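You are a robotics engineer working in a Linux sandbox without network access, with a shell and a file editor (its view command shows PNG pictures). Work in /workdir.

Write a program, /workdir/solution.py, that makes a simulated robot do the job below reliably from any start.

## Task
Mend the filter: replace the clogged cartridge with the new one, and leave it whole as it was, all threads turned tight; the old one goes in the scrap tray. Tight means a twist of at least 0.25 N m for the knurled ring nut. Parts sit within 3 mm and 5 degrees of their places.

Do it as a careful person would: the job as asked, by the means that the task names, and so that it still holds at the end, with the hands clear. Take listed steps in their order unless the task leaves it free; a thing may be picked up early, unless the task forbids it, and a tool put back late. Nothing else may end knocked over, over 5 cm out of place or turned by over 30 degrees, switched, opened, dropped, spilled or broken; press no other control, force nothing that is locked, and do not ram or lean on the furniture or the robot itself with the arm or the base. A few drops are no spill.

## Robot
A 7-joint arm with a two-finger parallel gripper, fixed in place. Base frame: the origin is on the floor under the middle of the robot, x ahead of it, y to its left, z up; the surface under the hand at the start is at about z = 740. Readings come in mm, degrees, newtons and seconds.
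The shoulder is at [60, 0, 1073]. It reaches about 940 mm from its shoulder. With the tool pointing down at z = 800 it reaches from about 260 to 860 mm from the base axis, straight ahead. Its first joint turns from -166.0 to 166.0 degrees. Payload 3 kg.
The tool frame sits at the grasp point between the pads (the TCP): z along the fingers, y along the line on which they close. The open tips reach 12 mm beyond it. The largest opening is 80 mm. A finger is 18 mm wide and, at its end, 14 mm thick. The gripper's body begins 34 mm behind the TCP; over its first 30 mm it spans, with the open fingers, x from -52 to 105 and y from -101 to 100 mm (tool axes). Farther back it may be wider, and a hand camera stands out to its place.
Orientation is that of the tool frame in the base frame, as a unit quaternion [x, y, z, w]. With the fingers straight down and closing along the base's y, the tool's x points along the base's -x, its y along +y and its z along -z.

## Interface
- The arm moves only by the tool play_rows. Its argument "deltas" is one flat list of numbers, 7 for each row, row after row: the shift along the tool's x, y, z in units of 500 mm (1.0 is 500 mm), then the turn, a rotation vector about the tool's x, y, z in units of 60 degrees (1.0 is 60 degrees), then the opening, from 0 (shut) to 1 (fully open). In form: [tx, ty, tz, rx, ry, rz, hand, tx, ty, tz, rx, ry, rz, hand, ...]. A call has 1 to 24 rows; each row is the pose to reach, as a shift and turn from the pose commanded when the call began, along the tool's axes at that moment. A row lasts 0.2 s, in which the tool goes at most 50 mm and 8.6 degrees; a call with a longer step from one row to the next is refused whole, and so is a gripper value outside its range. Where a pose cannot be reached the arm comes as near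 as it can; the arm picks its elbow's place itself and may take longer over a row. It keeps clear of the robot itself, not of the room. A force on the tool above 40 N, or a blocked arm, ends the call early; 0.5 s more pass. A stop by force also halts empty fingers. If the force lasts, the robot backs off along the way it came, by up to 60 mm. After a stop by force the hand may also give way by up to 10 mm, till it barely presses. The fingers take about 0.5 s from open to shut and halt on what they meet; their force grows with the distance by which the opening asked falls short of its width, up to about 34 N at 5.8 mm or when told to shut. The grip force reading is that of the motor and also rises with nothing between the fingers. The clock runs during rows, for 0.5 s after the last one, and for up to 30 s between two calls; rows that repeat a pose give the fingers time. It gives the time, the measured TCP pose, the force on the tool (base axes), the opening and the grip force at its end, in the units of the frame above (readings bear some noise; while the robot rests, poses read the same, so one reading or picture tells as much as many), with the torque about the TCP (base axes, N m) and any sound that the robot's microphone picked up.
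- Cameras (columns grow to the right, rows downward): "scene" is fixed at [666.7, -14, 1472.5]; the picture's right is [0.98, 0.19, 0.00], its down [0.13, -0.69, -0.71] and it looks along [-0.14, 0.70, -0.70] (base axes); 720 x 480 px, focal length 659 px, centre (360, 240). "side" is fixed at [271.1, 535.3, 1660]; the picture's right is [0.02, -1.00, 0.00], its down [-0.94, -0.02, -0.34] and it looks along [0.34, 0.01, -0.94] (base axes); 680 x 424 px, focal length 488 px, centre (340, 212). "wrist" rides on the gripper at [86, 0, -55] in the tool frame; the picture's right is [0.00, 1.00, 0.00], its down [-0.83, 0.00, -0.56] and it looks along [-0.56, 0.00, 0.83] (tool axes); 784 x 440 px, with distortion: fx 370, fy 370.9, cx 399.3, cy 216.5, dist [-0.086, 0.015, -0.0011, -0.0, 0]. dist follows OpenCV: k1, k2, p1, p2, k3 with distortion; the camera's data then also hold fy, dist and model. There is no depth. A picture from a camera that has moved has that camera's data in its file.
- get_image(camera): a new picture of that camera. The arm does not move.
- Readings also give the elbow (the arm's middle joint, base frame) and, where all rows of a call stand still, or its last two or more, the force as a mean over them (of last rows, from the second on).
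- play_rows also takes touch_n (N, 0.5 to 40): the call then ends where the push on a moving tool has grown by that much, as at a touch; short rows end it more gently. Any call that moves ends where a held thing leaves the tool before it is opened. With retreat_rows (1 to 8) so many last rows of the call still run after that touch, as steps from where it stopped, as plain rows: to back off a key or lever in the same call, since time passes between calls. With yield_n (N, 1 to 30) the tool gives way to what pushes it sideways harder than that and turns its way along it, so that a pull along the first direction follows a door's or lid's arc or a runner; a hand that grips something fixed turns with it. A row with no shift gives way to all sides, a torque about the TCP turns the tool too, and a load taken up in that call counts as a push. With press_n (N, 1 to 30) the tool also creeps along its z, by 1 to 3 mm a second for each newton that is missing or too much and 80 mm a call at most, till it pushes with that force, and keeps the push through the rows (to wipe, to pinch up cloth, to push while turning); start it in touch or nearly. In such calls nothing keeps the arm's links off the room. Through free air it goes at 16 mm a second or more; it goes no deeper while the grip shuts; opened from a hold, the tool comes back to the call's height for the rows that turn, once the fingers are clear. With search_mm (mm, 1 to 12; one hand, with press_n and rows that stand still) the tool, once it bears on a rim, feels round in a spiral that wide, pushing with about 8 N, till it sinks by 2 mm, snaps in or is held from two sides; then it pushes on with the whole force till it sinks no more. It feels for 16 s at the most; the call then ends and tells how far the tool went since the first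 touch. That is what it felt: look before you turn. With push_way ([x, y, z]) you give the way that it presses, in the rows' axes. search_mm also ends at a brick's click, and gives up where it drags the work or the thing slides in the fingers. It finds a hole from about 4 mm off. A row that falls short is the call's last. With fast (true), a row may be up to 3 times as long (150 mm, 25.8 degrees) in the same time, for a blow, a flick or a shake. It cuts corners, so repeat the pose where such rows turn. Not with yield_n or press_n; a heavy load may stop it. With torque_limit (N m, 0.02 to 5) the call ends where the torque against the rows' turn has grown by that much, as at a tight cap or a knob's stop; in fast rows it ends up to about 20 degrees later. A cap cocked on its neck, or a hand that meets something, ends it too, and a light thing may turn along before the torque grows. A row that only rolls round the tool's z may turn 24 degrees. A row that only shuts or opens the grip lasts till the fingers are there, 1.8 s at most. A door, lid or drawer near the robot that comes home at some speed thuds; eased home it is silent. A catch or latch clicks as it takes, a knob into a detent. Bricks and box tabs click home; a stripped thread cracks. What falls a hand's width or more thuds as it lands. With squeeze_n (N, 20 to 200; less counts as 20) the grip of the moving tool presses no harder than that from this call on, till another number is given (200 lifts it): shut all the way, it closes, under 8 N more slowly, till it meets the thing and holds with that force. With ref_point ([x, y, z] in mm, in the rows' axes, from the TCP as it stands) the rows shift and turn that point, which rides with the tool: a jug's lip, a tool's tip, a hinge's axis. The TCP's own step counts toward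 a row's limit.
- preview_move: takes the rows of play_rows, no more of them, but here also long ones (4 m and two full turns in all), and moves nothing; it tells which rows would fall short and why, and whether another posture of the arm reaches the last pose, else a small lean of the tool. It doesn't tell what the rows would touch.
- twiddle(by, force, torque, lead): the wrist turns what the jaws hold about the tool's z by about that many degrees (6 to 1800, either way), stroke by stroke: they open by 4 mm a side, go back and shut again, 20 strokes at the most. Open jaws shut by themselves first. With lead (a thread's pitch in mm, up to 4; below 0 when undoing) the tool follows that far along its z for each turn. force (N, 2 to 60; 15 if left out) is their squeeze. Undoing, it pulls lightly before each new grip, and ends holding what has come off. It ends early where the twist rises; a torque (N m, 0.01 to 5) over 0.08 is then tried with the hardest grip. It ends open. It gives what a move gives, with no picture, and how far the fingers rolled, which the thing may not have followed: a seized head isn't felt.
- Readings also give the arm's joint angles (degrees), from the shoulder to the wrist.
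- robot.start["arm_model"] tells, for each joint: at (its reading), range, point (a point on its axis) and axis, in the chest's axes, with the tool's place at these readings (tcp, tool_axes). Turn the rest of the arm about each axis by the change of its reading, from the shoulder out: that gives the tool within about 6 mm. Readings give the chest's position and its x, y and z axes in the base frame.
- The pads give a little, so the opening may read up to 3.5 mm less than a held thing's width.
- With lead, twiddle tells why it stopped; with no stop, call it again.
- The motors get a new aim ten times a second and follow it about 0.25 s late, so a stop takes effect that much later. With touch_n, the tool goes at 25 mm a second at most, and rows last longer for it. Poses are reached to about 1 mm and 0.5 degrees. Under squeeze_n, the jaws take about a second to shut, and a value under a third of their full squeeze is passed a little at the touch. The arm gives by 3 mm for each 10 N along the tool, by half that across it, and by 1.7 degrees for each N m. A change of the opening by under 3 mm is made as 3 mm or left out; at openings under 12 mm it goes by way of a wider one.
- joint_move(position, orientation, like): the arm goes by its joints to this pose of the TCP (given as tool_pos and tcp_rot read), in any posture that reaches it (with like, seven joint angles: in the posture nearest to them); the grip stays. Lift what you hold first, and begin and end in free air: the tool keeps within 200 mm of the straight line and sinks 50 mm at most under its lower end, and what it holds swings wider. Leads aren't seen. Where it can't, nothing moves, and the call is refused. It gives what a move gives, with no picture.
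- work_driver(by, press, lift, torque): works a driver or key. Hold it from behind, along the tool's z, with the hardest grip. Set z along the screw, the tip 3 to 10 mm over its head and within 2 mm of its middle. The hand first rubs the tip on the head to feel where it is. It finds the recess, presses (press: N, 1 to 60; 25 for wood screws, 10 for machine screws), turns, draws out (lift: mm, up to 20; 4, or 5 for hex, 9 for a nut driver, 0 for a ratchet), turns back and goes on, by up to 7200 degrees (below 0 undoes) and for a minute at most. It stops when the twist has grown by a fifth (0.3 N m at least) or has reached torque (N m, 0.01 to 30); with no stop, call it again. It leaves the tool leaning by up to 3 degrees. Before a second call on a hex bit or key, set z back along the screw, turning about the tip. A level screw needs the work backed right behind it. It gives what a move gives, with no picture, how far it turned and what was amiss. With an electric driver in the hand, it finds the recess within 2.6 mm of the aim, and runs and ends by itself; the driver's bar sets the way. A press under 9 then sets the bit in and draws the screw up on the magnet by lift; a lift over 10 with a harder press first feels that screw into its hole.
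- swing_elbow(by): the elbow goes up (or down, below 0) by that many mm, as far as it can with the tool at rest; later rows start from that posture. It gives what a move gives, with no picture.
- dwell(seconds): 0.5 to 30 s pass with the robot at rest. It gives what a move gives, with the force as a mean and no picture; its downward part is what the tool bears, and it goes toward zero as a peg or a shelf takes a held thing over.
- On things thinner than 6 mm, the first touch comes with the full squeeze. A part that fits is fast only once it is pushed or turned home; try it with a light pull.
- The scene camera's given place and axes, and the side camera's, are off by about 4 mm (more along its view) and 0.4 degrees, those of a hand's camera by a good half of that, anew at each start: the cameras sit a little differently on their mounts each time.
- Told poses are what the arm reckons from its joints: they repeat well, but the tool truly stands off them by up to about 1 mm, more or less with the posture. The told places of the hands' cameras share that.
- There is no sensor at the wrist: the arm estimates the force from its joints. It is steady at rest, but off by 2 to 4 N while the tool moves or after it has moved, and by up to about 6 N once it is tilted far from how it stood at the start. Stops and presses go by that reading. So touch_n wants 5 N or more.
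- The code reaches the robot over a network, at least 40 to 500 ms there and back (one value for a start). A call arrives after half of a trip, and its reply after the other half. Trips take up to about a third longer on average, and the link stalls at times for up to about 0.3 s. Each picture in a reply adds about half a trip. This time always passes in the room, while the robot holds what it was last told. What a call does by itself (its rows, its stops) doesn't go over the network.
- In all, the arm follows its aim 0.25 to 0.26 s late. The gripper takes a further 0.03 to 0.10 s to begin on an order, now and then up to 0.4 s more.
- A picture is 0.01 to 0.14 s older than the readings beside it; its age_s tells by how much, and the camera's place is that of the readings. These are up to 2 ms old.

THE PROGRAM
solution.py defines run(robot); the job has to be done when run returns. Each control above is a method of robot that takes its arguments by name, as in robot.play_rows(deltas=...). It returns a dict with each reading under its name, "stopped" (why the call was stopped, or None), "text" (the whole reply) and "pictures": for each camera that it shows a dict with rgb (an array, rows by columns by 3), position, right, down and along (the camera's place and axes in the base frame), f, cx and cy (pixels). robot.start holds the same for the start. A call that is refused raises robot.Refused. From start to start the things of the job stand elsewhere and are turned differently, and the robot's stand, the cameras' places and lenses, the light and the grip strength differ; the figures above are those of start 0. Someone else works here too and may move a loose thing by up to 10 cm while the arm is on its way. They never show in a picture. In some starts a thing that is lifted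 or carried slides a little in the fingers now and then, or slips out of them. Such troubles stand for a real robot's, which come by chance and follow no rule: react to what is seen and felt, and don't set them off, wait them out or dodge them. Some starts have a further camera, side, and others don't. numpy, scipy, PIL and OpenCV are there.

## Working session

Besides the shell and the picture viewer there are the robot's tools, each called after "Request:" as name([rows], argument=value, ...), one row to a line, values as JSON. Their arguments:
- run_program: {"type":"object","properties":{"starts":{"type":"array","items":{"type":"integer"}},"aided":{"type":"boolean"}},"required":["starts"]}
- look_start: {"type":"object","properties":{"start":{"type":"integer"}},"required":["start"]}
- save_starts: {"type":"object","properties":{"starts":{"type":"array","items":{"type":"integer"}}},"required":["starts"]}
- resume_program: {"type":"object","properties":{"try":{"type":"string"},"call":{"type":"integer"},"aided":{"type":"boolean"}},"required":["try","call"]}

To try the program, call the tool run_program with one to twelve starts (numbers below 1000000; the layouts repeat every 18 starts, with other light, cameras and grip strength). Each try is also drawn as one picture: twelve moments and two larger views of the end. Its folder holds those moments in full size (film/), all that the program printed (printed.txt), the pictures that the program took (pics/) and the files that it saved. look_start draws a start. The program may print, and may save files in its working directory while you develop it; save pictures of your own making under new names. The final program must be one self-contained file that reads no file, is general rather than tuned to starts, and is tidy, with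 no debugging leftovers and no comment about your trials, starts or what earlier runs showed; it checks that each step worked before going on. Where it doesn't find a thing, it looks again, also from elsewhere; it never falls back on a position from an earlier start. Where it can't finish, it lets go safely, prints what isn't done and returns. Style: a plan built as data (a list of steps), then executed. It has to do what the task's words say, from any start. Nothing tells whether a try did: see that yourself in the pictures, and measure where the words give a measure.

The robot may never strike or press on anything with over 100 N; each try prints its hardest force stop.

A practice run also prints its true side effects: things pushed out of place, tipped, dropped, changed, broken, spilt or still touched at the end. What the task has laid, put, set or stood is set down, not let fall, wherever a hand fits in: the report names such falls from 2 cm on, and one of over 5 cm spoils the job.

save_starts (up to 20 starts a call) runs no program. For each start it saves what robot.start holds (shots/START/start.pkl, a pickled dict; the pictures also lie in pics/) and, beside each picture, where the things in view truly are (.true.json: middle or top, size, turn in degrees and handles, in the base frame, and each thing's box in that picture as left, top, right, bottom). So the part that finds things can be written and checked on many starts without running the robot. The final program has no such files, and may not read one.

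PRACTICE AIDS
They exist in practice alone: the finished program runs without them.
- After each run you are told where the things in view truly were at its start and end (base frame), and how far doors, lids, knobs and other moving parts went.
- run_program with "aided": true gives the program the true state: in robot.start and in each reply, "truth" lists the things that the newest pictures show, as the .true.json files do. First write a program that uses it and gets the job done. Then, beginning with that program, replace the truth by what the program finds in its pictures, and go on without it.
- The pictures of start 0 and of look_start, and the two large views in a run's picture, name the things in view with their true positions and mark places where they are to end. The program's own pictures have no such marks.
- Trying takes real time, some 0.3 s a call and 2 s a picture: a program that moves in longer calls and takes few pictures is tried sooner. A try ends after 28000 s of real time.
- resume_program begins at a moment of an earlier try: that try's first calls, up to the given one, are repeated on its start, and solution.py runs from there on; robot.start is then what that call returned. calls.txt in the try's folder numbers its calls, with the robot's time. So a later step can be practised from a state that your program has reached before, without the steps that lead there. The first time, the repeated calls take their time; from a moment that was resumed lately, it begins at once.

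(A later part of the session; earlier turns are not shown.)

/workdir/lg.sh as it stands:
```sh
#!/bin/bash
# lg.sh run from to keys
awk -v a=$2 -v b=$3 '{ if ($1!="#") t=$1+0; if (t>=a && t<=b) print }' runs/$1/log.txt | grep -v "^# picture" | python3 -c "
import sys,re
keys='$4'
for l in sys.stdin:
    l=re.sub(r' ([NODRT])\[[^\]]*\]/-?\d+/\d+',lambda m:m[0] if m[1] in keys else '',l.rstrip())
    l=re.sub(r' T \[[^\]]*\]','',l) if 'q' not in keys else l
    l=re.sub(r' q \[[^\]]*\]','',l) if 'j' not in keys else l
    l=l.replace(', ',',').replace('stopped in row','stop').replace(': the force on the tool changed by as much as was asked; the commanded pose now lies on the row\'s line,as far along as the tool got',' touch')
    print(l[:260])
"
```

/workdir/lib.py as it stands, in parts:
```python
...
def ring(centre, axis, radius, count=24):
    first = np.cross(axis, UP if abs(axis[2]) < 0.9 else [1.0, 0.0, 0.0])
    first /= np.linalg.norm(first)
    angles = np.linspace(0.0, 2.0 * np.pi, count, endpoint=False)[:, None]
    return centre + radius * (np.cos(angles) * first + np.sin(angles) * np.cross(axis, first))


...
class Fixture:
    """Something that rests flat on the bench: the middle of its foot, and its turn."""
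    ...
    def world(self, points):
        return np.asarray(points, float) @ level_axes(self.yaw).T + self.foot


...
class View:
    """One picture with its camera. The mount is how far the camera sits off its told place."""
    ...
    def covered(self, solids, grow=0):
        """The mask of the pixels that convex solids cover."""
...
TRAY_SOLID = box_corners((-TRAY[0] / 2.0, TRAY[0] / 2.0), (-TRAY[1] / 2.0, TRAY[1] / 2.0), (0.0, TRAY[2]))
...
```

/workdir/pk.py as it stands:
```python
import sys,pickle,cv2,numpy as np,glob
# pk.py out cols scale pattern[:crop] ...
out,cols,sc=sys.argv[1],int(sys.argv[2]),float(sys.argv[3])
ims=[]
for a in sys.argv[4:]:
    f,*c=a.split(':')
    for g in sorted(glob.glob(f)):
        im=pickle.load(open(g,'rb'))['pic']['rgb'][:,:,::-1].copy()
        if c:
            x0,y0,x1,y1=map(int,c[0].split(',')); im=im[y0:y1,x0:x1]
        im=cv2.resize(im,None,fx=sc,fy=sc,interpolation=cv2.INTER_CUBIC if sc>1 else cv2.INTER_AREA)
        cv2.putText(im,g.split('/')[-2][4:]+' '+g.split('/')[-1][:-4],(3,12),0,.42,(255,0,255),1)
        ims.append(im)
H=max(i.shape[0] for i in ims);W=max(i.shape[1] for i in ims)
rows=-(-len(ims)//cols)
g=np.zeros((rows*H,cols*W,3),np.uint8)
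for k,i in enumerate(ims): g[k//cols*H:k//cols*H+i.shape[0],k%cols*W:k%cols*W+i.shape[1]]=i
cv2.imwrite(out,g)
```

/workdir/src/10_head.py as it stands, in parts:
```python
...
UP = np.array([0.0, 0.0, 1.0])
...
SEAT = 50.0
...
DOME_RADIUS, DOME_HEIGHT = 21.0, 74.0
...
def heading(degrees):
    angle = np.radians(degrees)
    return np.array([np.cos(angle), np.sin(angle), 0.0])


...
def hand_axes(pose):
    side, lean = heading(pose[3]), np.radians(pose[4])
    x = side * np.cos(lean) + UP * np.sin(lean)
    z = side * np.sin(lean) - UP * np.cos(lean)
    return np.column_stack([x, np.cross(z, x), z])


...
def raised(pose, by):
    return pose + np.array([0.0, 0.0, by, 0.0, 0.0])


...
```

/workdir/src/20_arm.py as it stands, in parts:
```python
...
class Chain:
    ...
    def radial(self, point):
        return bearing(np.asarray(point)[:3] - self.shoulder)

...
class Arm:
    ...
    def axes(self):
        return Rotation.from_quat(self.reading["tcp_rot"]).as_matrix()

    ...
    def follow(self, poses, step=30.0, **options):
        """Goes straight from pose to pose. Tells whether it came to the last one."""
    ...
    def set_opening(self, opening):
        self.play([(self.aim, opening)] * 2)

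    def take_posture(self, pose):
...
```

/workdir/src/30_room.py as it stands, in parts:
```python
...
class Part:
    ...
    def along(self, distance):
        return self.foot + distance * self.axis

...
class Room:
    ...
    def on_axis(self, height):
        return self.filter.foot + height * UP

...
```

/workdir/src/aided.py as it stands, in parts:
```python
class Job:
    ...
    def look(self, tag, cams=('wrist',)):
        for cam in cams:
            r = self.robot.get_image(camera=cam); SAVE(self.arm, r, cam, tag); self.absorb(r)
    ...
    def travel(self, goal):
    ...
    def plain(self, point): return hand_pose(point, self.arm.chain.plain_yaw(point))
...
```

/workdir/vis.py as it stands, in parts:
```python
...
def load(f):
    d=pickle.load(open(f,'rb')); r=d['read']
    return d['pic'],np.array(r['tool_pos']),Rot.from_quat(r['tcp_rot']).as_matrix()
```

View /workdir/v/a.png

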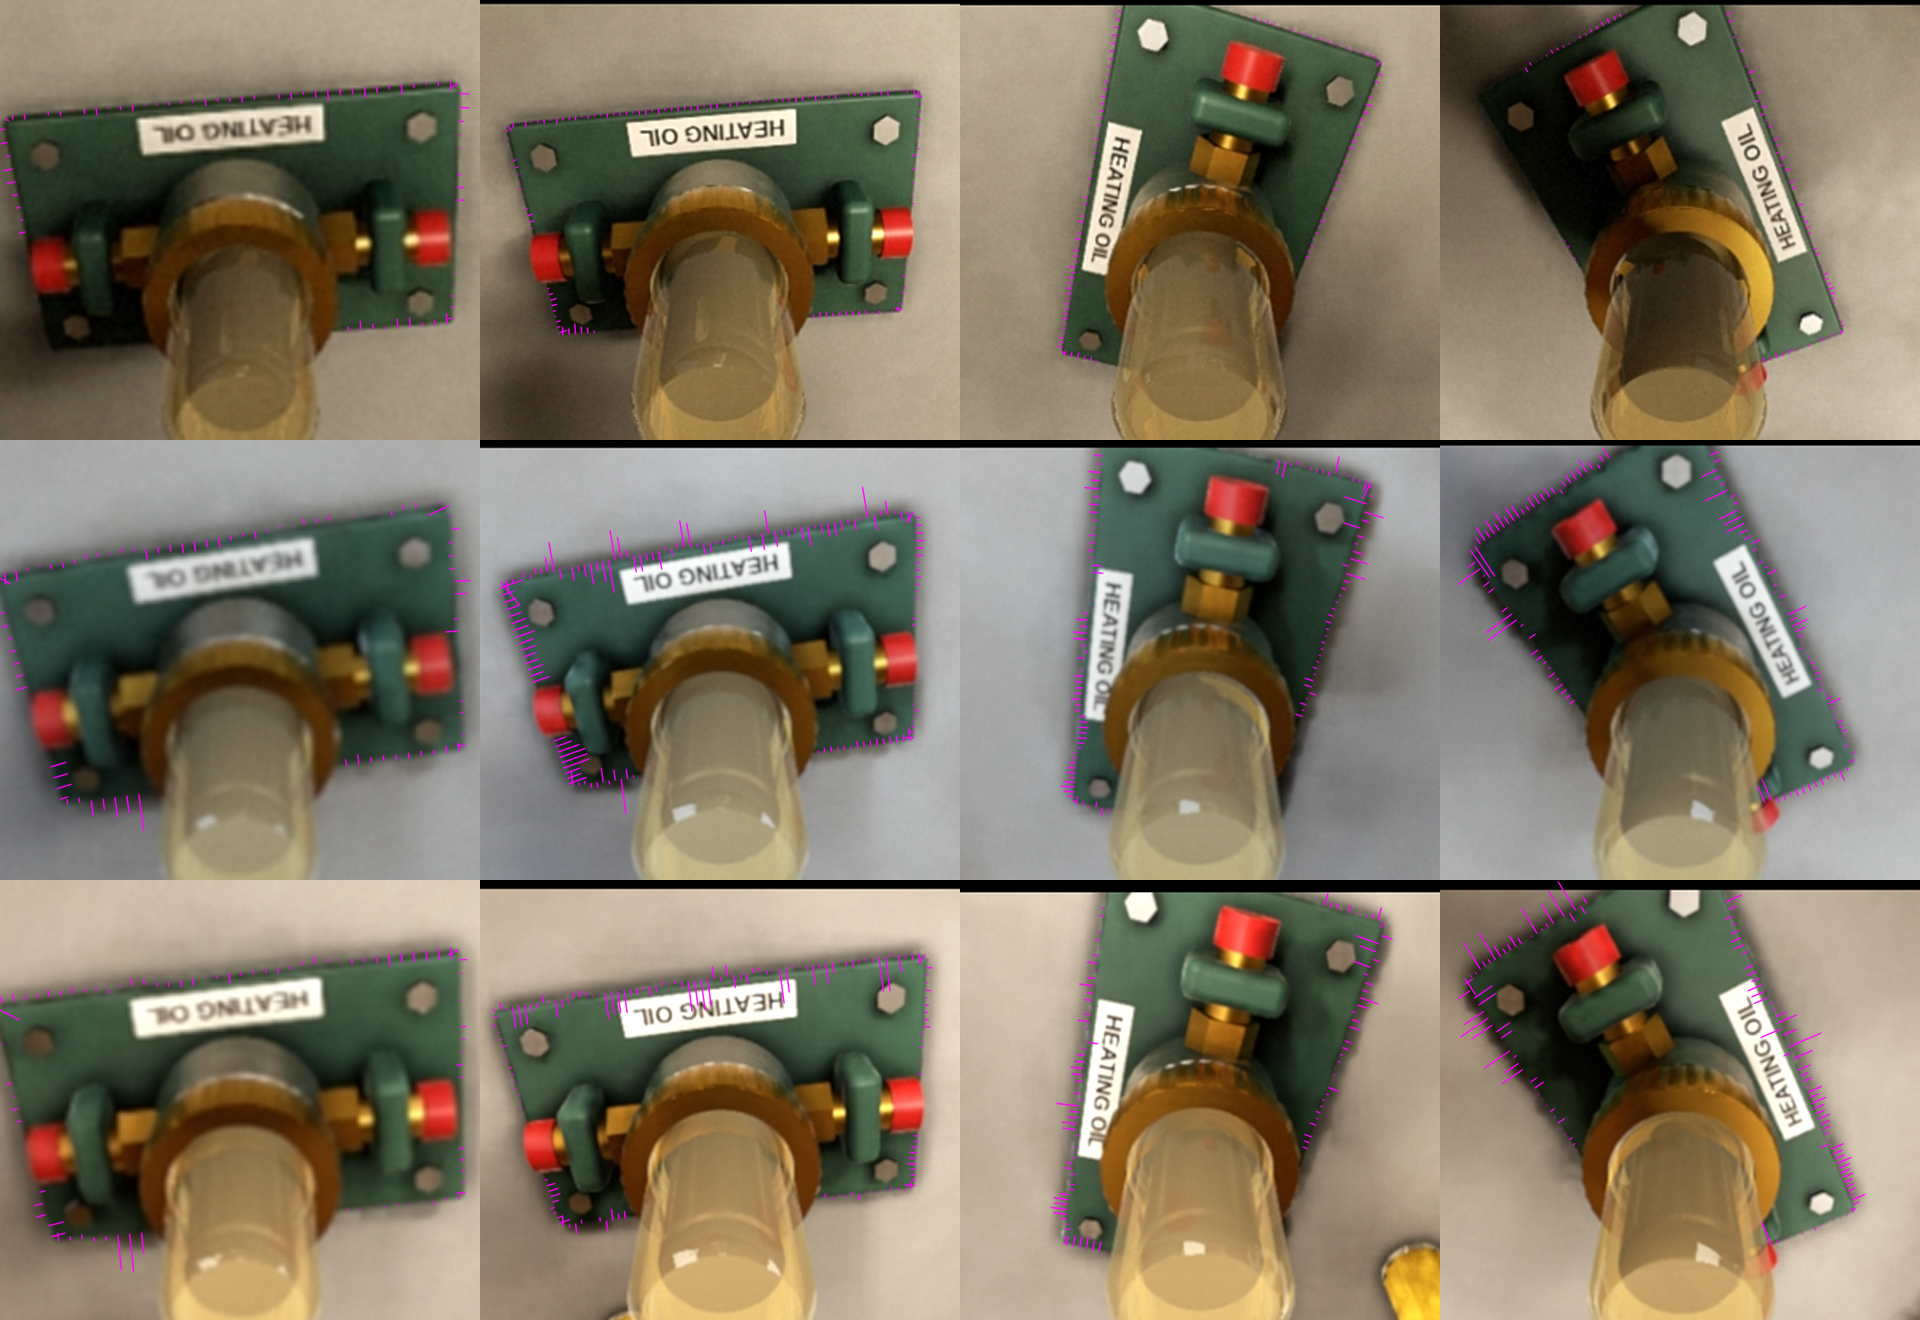

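```bash
cd /workdir && cat > src/exp.py <<'E'


def run(robot):
    job = Job(robot); arm, room = job.arm, job.room
    top = room.on_axis(SEAT + DOME_HEIGHT)
    arm.take_posture(job.plain(top + 170 * UP - 80 * heading(arm.chain.radial(top))))
    def prev(poses):
        d = []
        for pose in poses:
            turn = Rotation.from_matrix(arm.aim_axes.T @ hand_axes(pose)).as_rotvec(degrees=True)
            d += [*(arm.aim_axes.T @ (pose[:3] - arm.aim[:3]) / 500.0), *(turn / 60.0), 1.0]
        r = robot.preview_move(deltas=[float(v) for v in d]); print({k: v for k, v in r.items()})
    prev([job.plain(top + 40 * UP), job.plain(top)])
    prev([job.plain(top + 40 * UP), job.plain(top + 400 * heading(arm.chain.radial(top)))])
    prev([job.plain(top + 40 * UP) + [0, 0, 0, d, 0] for d in (-90, -180, -270)])
    off = np.array([2.5, -2., 0.])
    P = job.plain(top + off)
    job.travel(raised(P, 40)); arm.set_opening(0)
    for n, st in ((5, 2.), (8, 1.)):
        arm.follow([raised(P, 22)]); arm.follow([raised(P, -5)], step=st, touch_n=n); print('touch', arm.place, arm.force, robot.dwell(seconds=0.5)['tool_pos'])
    arm.follow([raised(P, 30)]); arm.set_opening(70)
    G = raised(P, -21); arm.follow([G], touch_n=8)
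    for d in (0, 90, 0, -90):
        arm.follow([G + [0, 0, 0, d, 0]]); p0 = arm.place; arm.set_opening(0)
        print('grip', d, 'err along y before %.2f after %.2f' % ((p0 - top) @ arm.axes[:, 1], (arm.place - top) @ arm.axes[:, 1]), 'F', (arm.force @ arm.axes).round(1), arm.width)
        arm.set_opening(70)
    arm.follow([raised(G, 80)])
    c = room.parts['new']; G = job.plain(c.along(40) + [4, 4, 0]); job.travel(raised(G, 80)); arm.set_opening(60); arm.follow([G], touch_n=8); job.look('a')
    for d in (90, 0, 90, 0):
        arm.follow([G + [0, 0, 0, d, 0]]); arm.set_opening(0); job.look('g')
        print('cart', d, arm.place, arm.width, arm.force, job.T['new cartridge']['centre'], job.T['new cartridge']['tilt'])
        arm.set_opening(60); job.look('o')
    arm.follow([raised(G, 80)])
E
cat src/10_head.py src/dev_log.py src/20_arm.py src/30_room.py src/aided.py src/exp.py > solution.py
```

```text
(no output)
```

Request:
run_program(starts=[4], aided=true)

```text
start 4: the program ran to its end; ended at 87 s after 53 calls; force stops 0; side effects: none; picture: runs/013_start4/film.png
truly, at the start (base frame, mm): new cartridge middle [654.0, -174.0, 767.0], turned -79.0 degrees; filter dome middle [640.0, -50.0, 827.0], turned -90.0 degrees; knurled ring nut middle [640.0, -50.0, 793.0], turned -90.0 degrees; clogged cartridge middle [640.0, -50.0, 817.0], turned -90.0 degrees; oilf scrap top [655.0, 141.0, 744.0], turned -74.0 degrees; scrap tray middle [655.0, 141.0, 754.0], turned -74.0 degrees
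truly, at the end (base frame, mm): new cartridge middle [658.0, -170.0, 767.0], turned -77.0 degrees; filter dome middle [640.0, -50.0, 827.0], turned -90.0 degrees; knurled ring nut middle [640.0, -50.0, 793.0], turned -90.0 degrees; clogged cartridge middle [640.0, -50.0, 817.0], turned -90.0 degrees; oilf scrap top [655.0, 141.0, 744.0], turned -74.0 degrees; leaflet middle [876.0, -147.0, 873.0], turned -98.0 degrees; scrap tray middle [655.0, 141.0, 754.0], turned -74.0 degrees
0], 'yaw': -90.0, 'tilt': 0, 'foot_top_z': [790.0, 845.0]}, {'name': 'oilf scrap', 'top': [655.0, 141.0, 744.0], 'size': [124.0, 94.0], 'yaw': -74.0}, {'name': 'scrap tray', 'centre': [655.0, 141.0, 754.0], 'size': [130.0, 100.0, 28.0], 'yaw': -74.0, 'tilt': 0, 'foot_top_z': [740.0, 768.0]}, {'name': 'leaflet', 'centre': [876.0, -147.0, 873.0], 'size': [420.0, 193.0, 265.0], 'yaw': -98.0, 'tilt': 0, 'foot_top_z': [740.0, 1005.0]}], 'pictures': {}}
{'stopped': None, 'text': 'would fall short: row 2, 3 (row 2: joint 2, 7 at its end (1 is at the shoulder); short by 2.0 mm and 17.0 degrees; another posture of the arm reaches the last pose)', 'would fall short': 'row 2, 3 (row 2: joint 2, 7 at its end (1 is at the shoulder); short by 2.0 mm and 17.0 degrees; another posture of the arm reaches the last pose)', 'truth': [{'name': 'new cartridge', 'centre': [654.0, -174.0, 767.0], 'size': [30.0, 30.0, 55.0], 'yaw': -79.0, 'tilt': 0, 'foot_top_z': [740.0, 795.0]}, {'name': 'filter dome', 'centre': [640.0, -50.0, 827.0], 'size': [50.0, 50.0, 74.0], 'yaw': -90.0, 'tilt': 0, 'foot_top_z': [790.0, 864.0]}, {'name': 'knurled ring nut', 'centre': [640.0, -50.0, 793.0], 'size': [60.0, 60.0, 18.0], 'yaw': -90.0, 'tilt': 0, 'foot_top_z': [784.0, 802.0]}, {'name': 'clogged cartridge', 'centre': [640.0, -50.0,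 817.0], 'size': [30.0, 30.0, 55.0], 'yaw': -90.0, 'tilt': 0, 'foot_top_z': [790.0, 845.0]}, {'name': 'oilf scrap', 'top': [655.0, 141.0, 744.0], 'size': [124.0, 94.0], 'yaw': -74.0}, {'name': 'scrap tray', 'centre': [655.0, 141.0, 754.0], 'size': [130.0, 100.0, 28.0], 'yaw': -74.0, 'tilt': 0, 'foot_top_z': [740.0, 768.0]}, {'name': 'leaflet', 'centre': [876.0, -147.0, 873.0], 'size': [420.0, 193.0, 265.0], 'yaw': -98.0, 'tilt': 0, 'foot_top_z': [740.0, 1005.0]}], 'pictures': {}}
touch [642.1 -51.9 875.9] [-0.6 -1.3  3. ] [642.1, -51.9, 875.9]
touch [642.8 -51.9 875.9] [-0.2  0.5  2.8] [642.7, -51.9, 875.9]
grip 0 err along y before -1.35 after -0.54 F [ 1.2  2.4 -0.9] 41.7
grip 90 err along y before -2.85 after -0.23 F [ 0.1  7.7 -5.1] 41.9
grip 0 err along y before -1.75 after -0.74 F [-0.8  5.3 -0.5] 41.6
grip -90 err along y before 3.16 after 0.18 F [-0.2 -7.4 -1.2] 41.9
cart 90 [ 658.1 -170.3  779.5] 29.6 [0.8 0.3 0.3] [657.0, -175.0, 768.0] 0
cart 0 [ 657.7 -170.1  779.6] 29.8 [1.3 0.3 1.2] [658.0, -170.0, 768.0] 0
cart 90 [ 657.9 -170.1  779.6] 29.8 [ 0.8 -0.2  1.6] [658.0, -170.0, 768.0] 0
cart 0 [ 658.4 -170.6  779.5] 29.8 [0.6 0.8 0.9] [658.0, -170.0, 768.0] 0
```

```bash
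cd /workdir && cut -c1-420 runs/013_start4/printed.txt | head -3; ./lg.sh 013_start4 0 90 j | head -70
```

```text
{'stopped': None, 'text': 'every row is in reach', 'every row is in reach': '', 'truth': [{'name': 'new cartridge', 'centre': [654.0, -174.0, 767.0], 'size': [30.0, 30.0, 55.0], 'yaw': -79.0, 'tilt': 0, 'foot_top_z': [740.0, 795.0]}, {'name': 'filter dome', 'centre': [640.0, -50.0, 827.0], 'size': [50.0, 50.0, 74.0], 'yaw': -90.0, 'tilt': 0, 'foot_top_z': [790.0, 864.0]}, {'name': 'knurled ring nut', 'centre': [640.0
{'stopped': None, 'text': 'would fall short: row 2 (row 2: the arm is stretched; short by 176.0 mm and 0.0 degrees; no clear posture reaches the last pose from here)', 'would fall short': 'row 2 (row 2: the arm is stretched; short by 176.0 mm and 0.0 degrees; no clear posture reaches the last pose from here)', 'truth': [{'name': 'new cartridge', 'centre': [654.0, -174.0, 767.0], 'size': [30.0, 30.0, 55.0], 'yaw': -79
{'stopped': None, 'text': 'would fall short: row 2, 3 (row 2: joint 2, 7 at its end (1 is at the shoulder); short by 2.0 mm and 17.0 degrees; another posture of the arm reaches the last pose)', 'would fall short': 'row 2, 3 (row 2: joint 2, 7 at its end (1 is at the shoulder); short by 2.0 mm and 17.0 degrees; another posture of the arm reaches the last pose)', 'truth': [{'name': 'new cartridge', 'centre': [654.0, -1
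1.5 joint [560.3,-43.1,1034.0,175.1,0.0] d [-0.5,0.5,0.1] F [-0.2,-0.3,1.3] w 80.0 g 0.1 q [-9,-5,4,130,0,54,0] 
4.5 play [642.5,-52.0,904.0,174.9,0.0] d [0.0,-0.2,-0.1] F [-0.8,0.3,1.3] w 80.0 g 0.0 q [-5,19,0,119,0,41,0] 
6.0 play [642.5,-52.0,904.0,174.9,0.0] d [-0.1,-0.1,0.0] F [-0.9,0.3,1.3] w 0.0 g 24.0 q [-5,19,0,119,0,41,0] 
6.9 play [642.5,-52.0,886.0,174.9,0.0] d [-0.1,-0.2,0.3] F [-1.2,1.0,1.7] w 0.0 g 23.8 q [-5,20,0,120,0,39,0] 
9.0 play [642.5,-52.0,859.0,174.9,0.0] d [-0.4,0.1,16.9] F [-0.6,-1.3,3.0] w 0.0 g 24.1 q [-5,22,0,120,0,37,0] {'touch_n': 5} ["stop 7 touch"]
11.2 play [642.5,-52.0,886.0,174.9,0.0] d [-0.4,-0.1,0.1] F [-0.1,-0.5,1.2] w 0.0 g 23.9 q [-5,21,0,119,0,39,0] 
14.8 play [642.5,-52.0,862.0,174.9,0.0] d [0.3,0.1,13.9] F [-0.2,0.5,2.8] w 0.0 g 23.5 q [-5,22,0,119,0,38,0] {'touch_n': 8} ["stop 14 touch"]
16.9 play [642.5,-52.0,894.0,174.9,0.0] d [-0.5,0.4,-0.6] F [0.3,1.1,1.6] w 0.0 g 23.5 q [-5,20,0,119,0,40,0] 
18.4 play [642.5,-52.0,894.0,174.9,0.0] d [-0.3,0.4,-0.3] F [0.4,1.1,1.9] w 69.5 g 0.0 q [-5,20,0,119,0,40,0] 
21.2 play [642.5,-52.0,843.0,174.9,0.0] d [0.1,0.5,0.5] F [-0.5,0.1,1.4] w 69.5 g 0.0 q [-5,25,0,119,0,34,0] {'touch_n': 8}
22.1 play [642.5,-52.0,843.0,174.9,0.0] d [0.0,0.5,0.2] F [-0.7,0.1,1.3] w 69.5 g 0.2 q [-5,26,0,119,0,34,0] 
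23.9 play [642.5,-52.0,843.0,174.9,0.0] d [0.2,1.3,0.3] F [-1.0,2.5,0.9] w 41.7 g 32.0 q [-5,26,0,119,0,34,0] 
25.6 play [642.5,-52.0,843.0,174.9,0.0] d [0.2,-0.2,0.0] F [0.0,0.6,0.4] w 69.7 g 0.1 q [-5,26,0,119,0,34,0] 
28.9 play [642.5,-52.0,843.0,264.9,0.0] d [0.0,-0.2,-0.2] F [0.3,0.6,2.3] w 69.7 g 0.1 q [-21,27,15,119,-12,35,-81] 
30.7 play [642.5,-52.0,843.0,264.9,0.0] d [-2.6,0.1,-0.5] F [-7.6,0.6,5.2] w 41.9 g 31.6 q [-21,26,16,119,-12,35,-81] 
32.5 play [642.5,-52.0,843.0,264.9,0.0] d [-2.6,0.1,-0.5] F [1.3,1.2,2.6] w 69.8 g 0.1 q [-21,26,16,119,-12,35,-81] 
35.8 play [642.5,-52.0,843.0,174.9,0.0] d [0.5,0.1,0.3] F [0.1,0.8,0.6] w 69.8 g 0.0 q [-4,26,0,119,0,34,0] 
37.6 play [642.5,-52.0,843.0,174.9,0.0] d [0.6,1.1,0.0] F [1.3,5.2,0.5] w 41.6 g 32.3 q [-4,26,0,119,0,34,0] 
39.3 play [642.5,-52.0,843.0,174.9,0.0] d [0.7,1.1,-0.2] F [0.9,0.5,0.4] w 69.5 g 0.1 q [-5,26,0,119,0,34,0] 
42.7 play [642.5,-52.0,843.0,84.9,0.0] d [0.3,-1.1,-0.2] F [-0.4,-0.5,0.5] w 69.5 g 0.0 q [11,27,-16,119,13,35,81] 
44.5 play [642.5,-52.0,843.0,84.9,0.0] d [-2.6,-0.1,-0.6] F [-7.4,0.5,1.2] w 41.9 g 31.8 q [12,27,-17,119,13,35,81] 
46.2 play [642.5,-52.0,843.0,84.9,0.0] d [-2.6,-0.2,-0.6] F [0.0,0.2,-0.3] w 69.8 g 0.1 q [12,27,-17,119,13,35,81] 
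49.5 play [642.5,-52.0,923.0,174.9,0.0] d [0.3,-0.3,0.2] F [-0.5,-0.6,-1.1] w 69.8 g 0.0 q [-1,17,-4,119,1,43,-1] 
52.0 play [658.0,-170.0,859.5,164.1,0.0] d [-0.1,-0.1,0.2] F [0.9,0.9,1.7] w 69.8 g 0.1 q [-8,29,-7,111,5,40,-3] 
53.3 play [658.0,-170.0,859.5,164.1,0.0] d [-0.1,0.2,0.3] F [0.8,0.9,1.7] w 59.8 g 0.1 q [-8,29,-7,111,5,40,-3] 
57.3 play [658.0,-170.0,779.5,164.1,0.0] d [0.2,-0.5,0.0] F [-0.5,0.9,2.5] w 59.8 g 0.0 q [-9,38,-6,109,6,32,-4] {'touch_n': 8}
60.9 play [658.0,-170.0,779.5,254.1,0.0] d [0.5,-0.3,0.0] F [1.2,0.3,0.4] w 59.8 g 0.1 q [-27,39,11,109,-13,32,-81] 
62.9 play [658.0,-170.0,779.5,254.1,0.0] d [0.1,-0.3,0.0] F [0.8,0.3,0.3] w 29.6 g 32.7 q [-27,39,11,109,-13,32,-80] 
64.5 play [658.0,-170.0,779.5,254.1,0.0] d [0.1,-0.3,0.0] F [0.8,0.3,0.3] w 59.5 g 0.0 q [-27,39,11,109,-13,32,-80] 
68.4 play [658.0,-170.0,779.5,164.1,0.0] d [-0.4,0.0,-0.1] F [1.2,0.0,1.0] w 59.5 g 0.0 q [-10,38,-5,109,6,32,-4] 
70.2 play [658.0,-170.0,779.5,164.1,0.0] d [-0.3,-0.1,0.1] F [1.3,0.3,1.2] w 29.8 g 31.9 q [-10,38,-5,109,6,32,-4] 
71.8 play [658.0,-170.0,779.5,164.1,0.0] d [-0.2,-0.1,0.1] F [1.3,0.2,1.2] w 59.8 g 0.1 q [-10,38,-5,109,6,32,-4] 
75.5 play [658.0,-170.0,779.5,254.1,0.0] d [0.0,0.0,0.2] F [0.8,-0.3,1.5] w 59.8 g 0.0 q [-27,39,11,109,-13,32,-80] 
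77.0 play [658.0,-170.0,779.5,254.1,0.0] d [-0.1,-0.1,0.1] F [0.8,-0.2,1.6] w 29.8 g 31.8 q [-27,39,11,109,-13,32,-80] 
78.5 play [658.0,-170.0,779.5,254.1,0.0] d [-0.1,-0.2,0.1] F [0.9,-0.2,1.6] w 59.8 g 0.0 q [-27,39,11,109,-13,32,-80] 
82.1 play [658.0,-170.0,779.5,164.1,0.0] d [0.3,-0.8,0.0] F [0.3,0.9,0.8] w 59.8 g 0.0 q [-10,38,-5,109,6,31,-4] 
83.4 play [658.0,-170.0,779.5,164.1,0.0] d [0.4,-0.6,0.0] F [0.6,0.8,0.9] w 29.8 g 32.0 q [-10,38,-5,109,6,31,-4] 
85.0 play [658.0,-170.0,779.5,164.1,0.0] d [0.4,-0.6,0.0] F [0.6,0.8,1.0] w 59.8 g 0.1 q [-10,38,-5,109,6,31,-4] 
86.6 play [658.0,-170.0,859.5,164.1,0.0] d [-0.8,-0.2,0.0] F [0.4,-0.6,-0.1] w 59.8 g 0.0 q [-9,28,-6,111,5,39,-3] 
```

```bash
cd /workdir && python3 pk.py v/a.png 3 0.75 'runs/011_start5/p0{15,17,22,27,39}*wrist*' 'runs/011_start5/p015*' 'runs/011_start5/p017*'  'runs/011_start5/p022*' 'runs/011_start5/p027*' 'runs/011_start5/p028*' 'runs/011_start5/p037*' 'runs/011_start5/p039*' 'runs/011_start5/p040*' 'runs/011_start2/*stop*'
```

```text
(no output)
```

View /workdir/v/a.png

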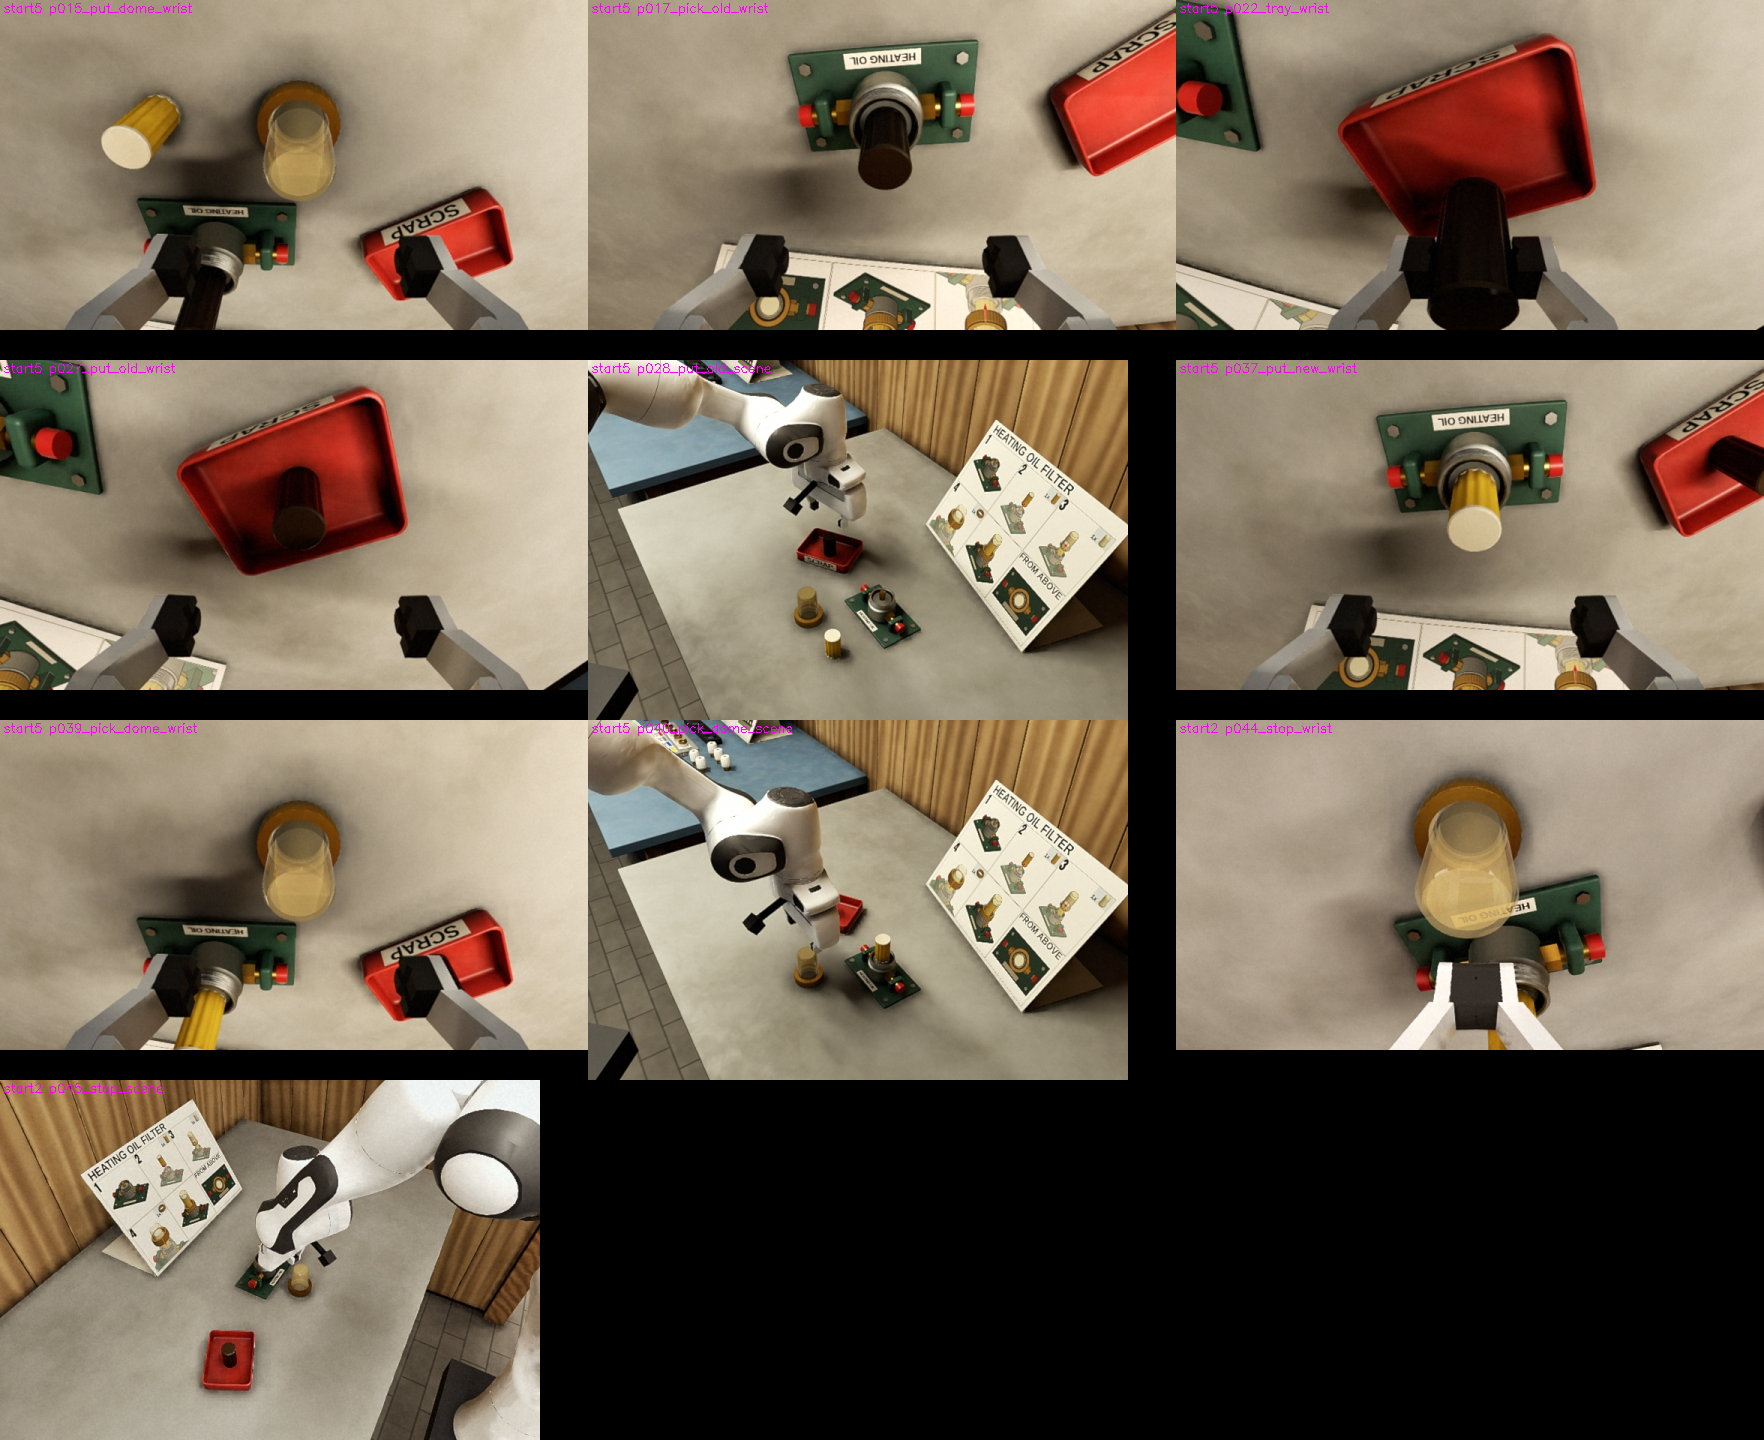

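```bash
cd /workdir && cat > t_col.py <<'E'
import glob,pickle,numpy as np,cv2
from lib import *
def wb(rgb):
    grey = rgb[(rgb.min(axis=2) > 60.0) & (rgb.max(axis=2) < np.minimum(245.0, 1.45 * rgb.min(axis=2)))]
    white = np.median(grey / grey.mean(axis=1, keepdims=True), axis=0)
    return rgb/white, np.median(grey.mean(axis=1)), white
def cyl(foot,r,a,b): return np.vstack([ring(foot+a*UP,UP,r),ring(foot+b*UP,UP,r)])
for r in sorted(glob.glob('runs/011_*')):
  for cam in ('wrist','scene'):
    out=r[14:]+' '+cam[:2]
    for tag,name in (('put_old','clogged cartridge'),('pick_new','new cartridge'),('put_dome','filter dome')):
        fs=sorted(glob.glob(r+'/*_%s_%s.pkl'%(tag,cam)))
        if not fs: continue
        x=pickle.load(open(fs[0],'rb')); v=View(x['pic']); im,g,w=wb(v.rgb)
        T={t['name']:t for t in x['truth']}
        if name not in T: continue
        t=T[name]; foot=np.array([*t['centre'][:2],t['foot_top_z'][0]])
        def st(m):
            p=im[m>0]+3
            if len(p)<5: return ' -'
            q=lambda a:'%.2f/%.2f'%tuple(np.percentile(a,[15,85]))
            return ' L'+q(p.max(1)/g)+' h'+q(p[:,1]/p[:,0])+' y'+q(1-p[:,2]/p[:,1])
        if tag=='put_old':
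            tr=T['scrap tray']; F=Fixture(np.array([*tr['centre'][:2],740.]),tr['yaw'])
            out+=' g%d O'%g+st(v.covered([cyl(foot,10,5,52)]))+' T'+st(v.covered([F.world(TRAY_SOLID*.9)])&~v.covered([cyl(foot,20,0,60)]))
        if tag=='pick_new': out+=' N'+st(v.covered([cyl(foot,11,8,45)])&~v.covered([cyl(foot,18,53,57)]))
        if tag=='put_dome': out+=' D'+st(v.covered([cyl(foot,17,35,70)]))+' R'+st(v.covered([cyl(foot,27,3,16)])&~v.covered([cyl(foot,23,14,74)]))
    print(out.replace('0.','.'))
E
python3 t_col.py
```

```text
10 wr g165 O L.11/.21 h.24/.56 y.00/.65 T L.25/.79 h.12/.29 y.06/.36 N L.90/1.35 h.72/.82 y.74/.86 D L.74/1.15 h.86/.91 y.29/.34 R L.56/.96 h.59/.70 y.68/.83
10 sc g146 O L.05/.23 h.32/.65 y.00/.52 T L.20/.72 h.12/.45 y.00/.26 N L.78/.97 h.71/.81 y.61/.86 D L.59/1.13 h.83/.93 y.26/.40 R L.36/1.35 h.65/.98 y.29/.85
11 wr g178 O L.17/.25 h.19/.64 y.12/.60 T L.36/.91 h.14/.30 y.15/.29 N L1.04/1.14 h.83/.88 y.72/.75 D L.81/1.10 h.91/.94 y.25/.29 R L.62/.70 h.60/.64 y.76/.82
11 sc g154 O L.05/.25 h.24/.64 y-.04/.25 T L.19/.77 h.15/.93 y.02/.27 N L.29/.68 h.58/.72 y.63/.91 D L.54/1.00 h.78/.89 y.33/.47 R L.31/.99 h.64/.94 y.10/.80
12 wr g169 O L.15/.25 h.20/.66 y.05/.55 T L.38/.98 h.13/.30 y.09/.25 N - D L.79/1.15 h.90/.93 y.23/.29 R L.55/.73 h.59/.69 y.68/.82
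12 sc g134 O L.05/.16 h.34/.68 y-.01/.37 T L.43/.95 h.13/.88 y.00/.33 N L.80/1.10 h.75/.83 y.50/.86 D L.83/1.01 h.87/.91 y.27/.31 R L.31/.58 h.64/.96 y.05/.81
13 wr g171 O L.17/.30 h.23/.68 y.14/.54 T L.42/.97 h.16/.29 y.08/.28 N L1.26/1.39 h.86/.91 y.66/.73 D L.87/1.18 h.92/.95 y.22/.27 R L.53/.66 h.58/.70 y.66/.83
13 sc g172 O L.07/.28 h.24/.65 y-.01/.48 T L.26/.86 h.14/.53 y-.00/.23 N L.48/1.07 h.68/.83 y.48/.85 D L.76/1.37 h.92/1.03 y-.06/.26 R L.23/1.23 h.58/.84 y.36/.89
16 wr g180 O L.13/.21 h.22/.62 y.13/.60 T L.26/.91 h.15/.30 y.13/.31 N L.50/.59 h.65/.68 y.85/.90 D L.74/1.09 h.89/.91 y.26/.31 R L.53/.60 h.59/.69 y.74/.84
16 sc g164 O L.04/.45 h.28/.73 y.00/.29 T L.18/.75 h.14/.59 y.00/.27 N L.30/.66 h.62/.87 y.30/.93 D L.36/.85 h.85/.93 y.04/.38 R L.20/.82 h.55/.98 y.04/.79
2 wr g150 O L.15/.28 h.22/.62 y.09/.65 T L.40/.89 h.14/.28 y.12/.37 N L1.17/1.36 h.79/.85 y.74/.79 D L.85/1.21 h.89/.93 y.27/.31 R L.55/.66 h.58/.69 y.72/.86
2 sc g121 O L.12/1.89 h.35/1.05 y-.09/.25 T L.43/1.93 h.11/1.05 y-.09/.37 N L.95/1.54 h.76/1.01 y.05/.82 D L.81/1.11 h.88/.93 y.20/.34 R L.42/.63 h.54/.85 y.29/.86
3 wr g179 O L.20/.33 h.24/.68 y.24/.53 T L.41/.96 h.15/.29 y.13/.32 N L1.16/1.32 h.83/.89 y.70/.75 D L.90/1.21 h.92/.95 y.23/.27 R L.58/.70 h.60/.72 y.63/.81
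3 sc g183 O L.08/.24 h.30/.62 y.00/.40 T L.37/.89 h.14/.75 y.01/.30 N L1.01/1.35 h.80/.97 y.65/.79 D L.90/1.22 h.88/.93 y.26/.33 R L.32/.71 h.60/.70 y.68/.88
5 wr g160 O L.13/.20 h.19/.57 y.00/.62 T L.28/.96 h.14/.31 y.07/.35 N L1.04/1.25 h.79/.84 y.75/.79 D L.69/1.10 h.88/.91 y.26/.33 R L.47/.66 h.60/.75 y.54/.84
5 sc g147 O L.04/.27 h.27/.74 y-.07/.40 T L.20/.74 h.13/.92 y.00/.33 N L.38/.59 h.68/.80 y.46/.90 D L.50/.95 h.80/.89 y.31/.46 R L.25/.69 h.57/.91 y.13/.88
6 wr g188 O L.12/.18 h.64/.74 y.25/.35 T L.51/1.02 h.18/.27 y.20/.33 D L.93/1.24 h.91/.95 y.26/.29 R L.58/.67 h.59/.66 y.74/.83
6 sc g136 O L1.23/1.46 h.98/1.02 y-.04/.01 T L.43/1.63 h.18/1.04 y-.08/.35 D L.87/1.17 h.88/.96 y.12/.33 R L.47/.70 h.63/.95 y.07/.81
7 wr g188 O L.16/.28 h.22/.64 y.11/.62 T L.36/.91 h.15/.29 y.12/.32 N L1.19/1.22 h.83/.97 y.71/.75 D L.81/1.14 h.90/.93 y.25/.30 R L.56/.68 h.62/.74 y.55/.80
7 sc g158 O L.05/.22 h.25/.62 y-.04/.47 T L.30/.79 h.13/.84 y.00/.40 N L.85/1.02 h.73/.79 y.74/.86 D L.56/1.08 h.83/.92 y.29/.37 R L.27/.71 h.57/.69 y.61/.89
8 wr g149 O L.16/.24 h.24/.63 y.14/.60 T L.36/.83 h.14/.27 y.14/.31 N L1.32/1.43 h.84/.88 y.72/.75 D L.86/1.15 h.91/.93 y.25/.29 R L.55/.67 h.59/.78 y.41/.84
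8 sc g131 O L1.80/1.88 h1.02/1.03 y-.07/-.05 T L.45/1.85 h.13/1.02 y-.06/.31 N L.87/1.28 h.75/.83 y.60/.84 D L.88/1.09 h.89/.93 y.24/.31 R L.40/.61 h.56/.81 y.31/.89
9 wr g162 O L.16/.25 h.22/.58 y.16/.67 T L.43/.88 h.13/.29 y.16/.41 N L1.29/1.41 h.85/.91 y.72/.75 D L.85/1.19 h.89/.94 y.27/.31 R L.55/.70 h.57/.65 y.76/.85
9 sc g155 O L.06/.21 h.28/.60 y-.06/.51 T L.25/.77 h.11/.53 y.00/.41 N L.51/1.00 h.61/.78 y.71/.93 D L.76/1.05 h.80/.90 y.32/.44 R L.27/.67 h.51/.68 y.58/.89
```

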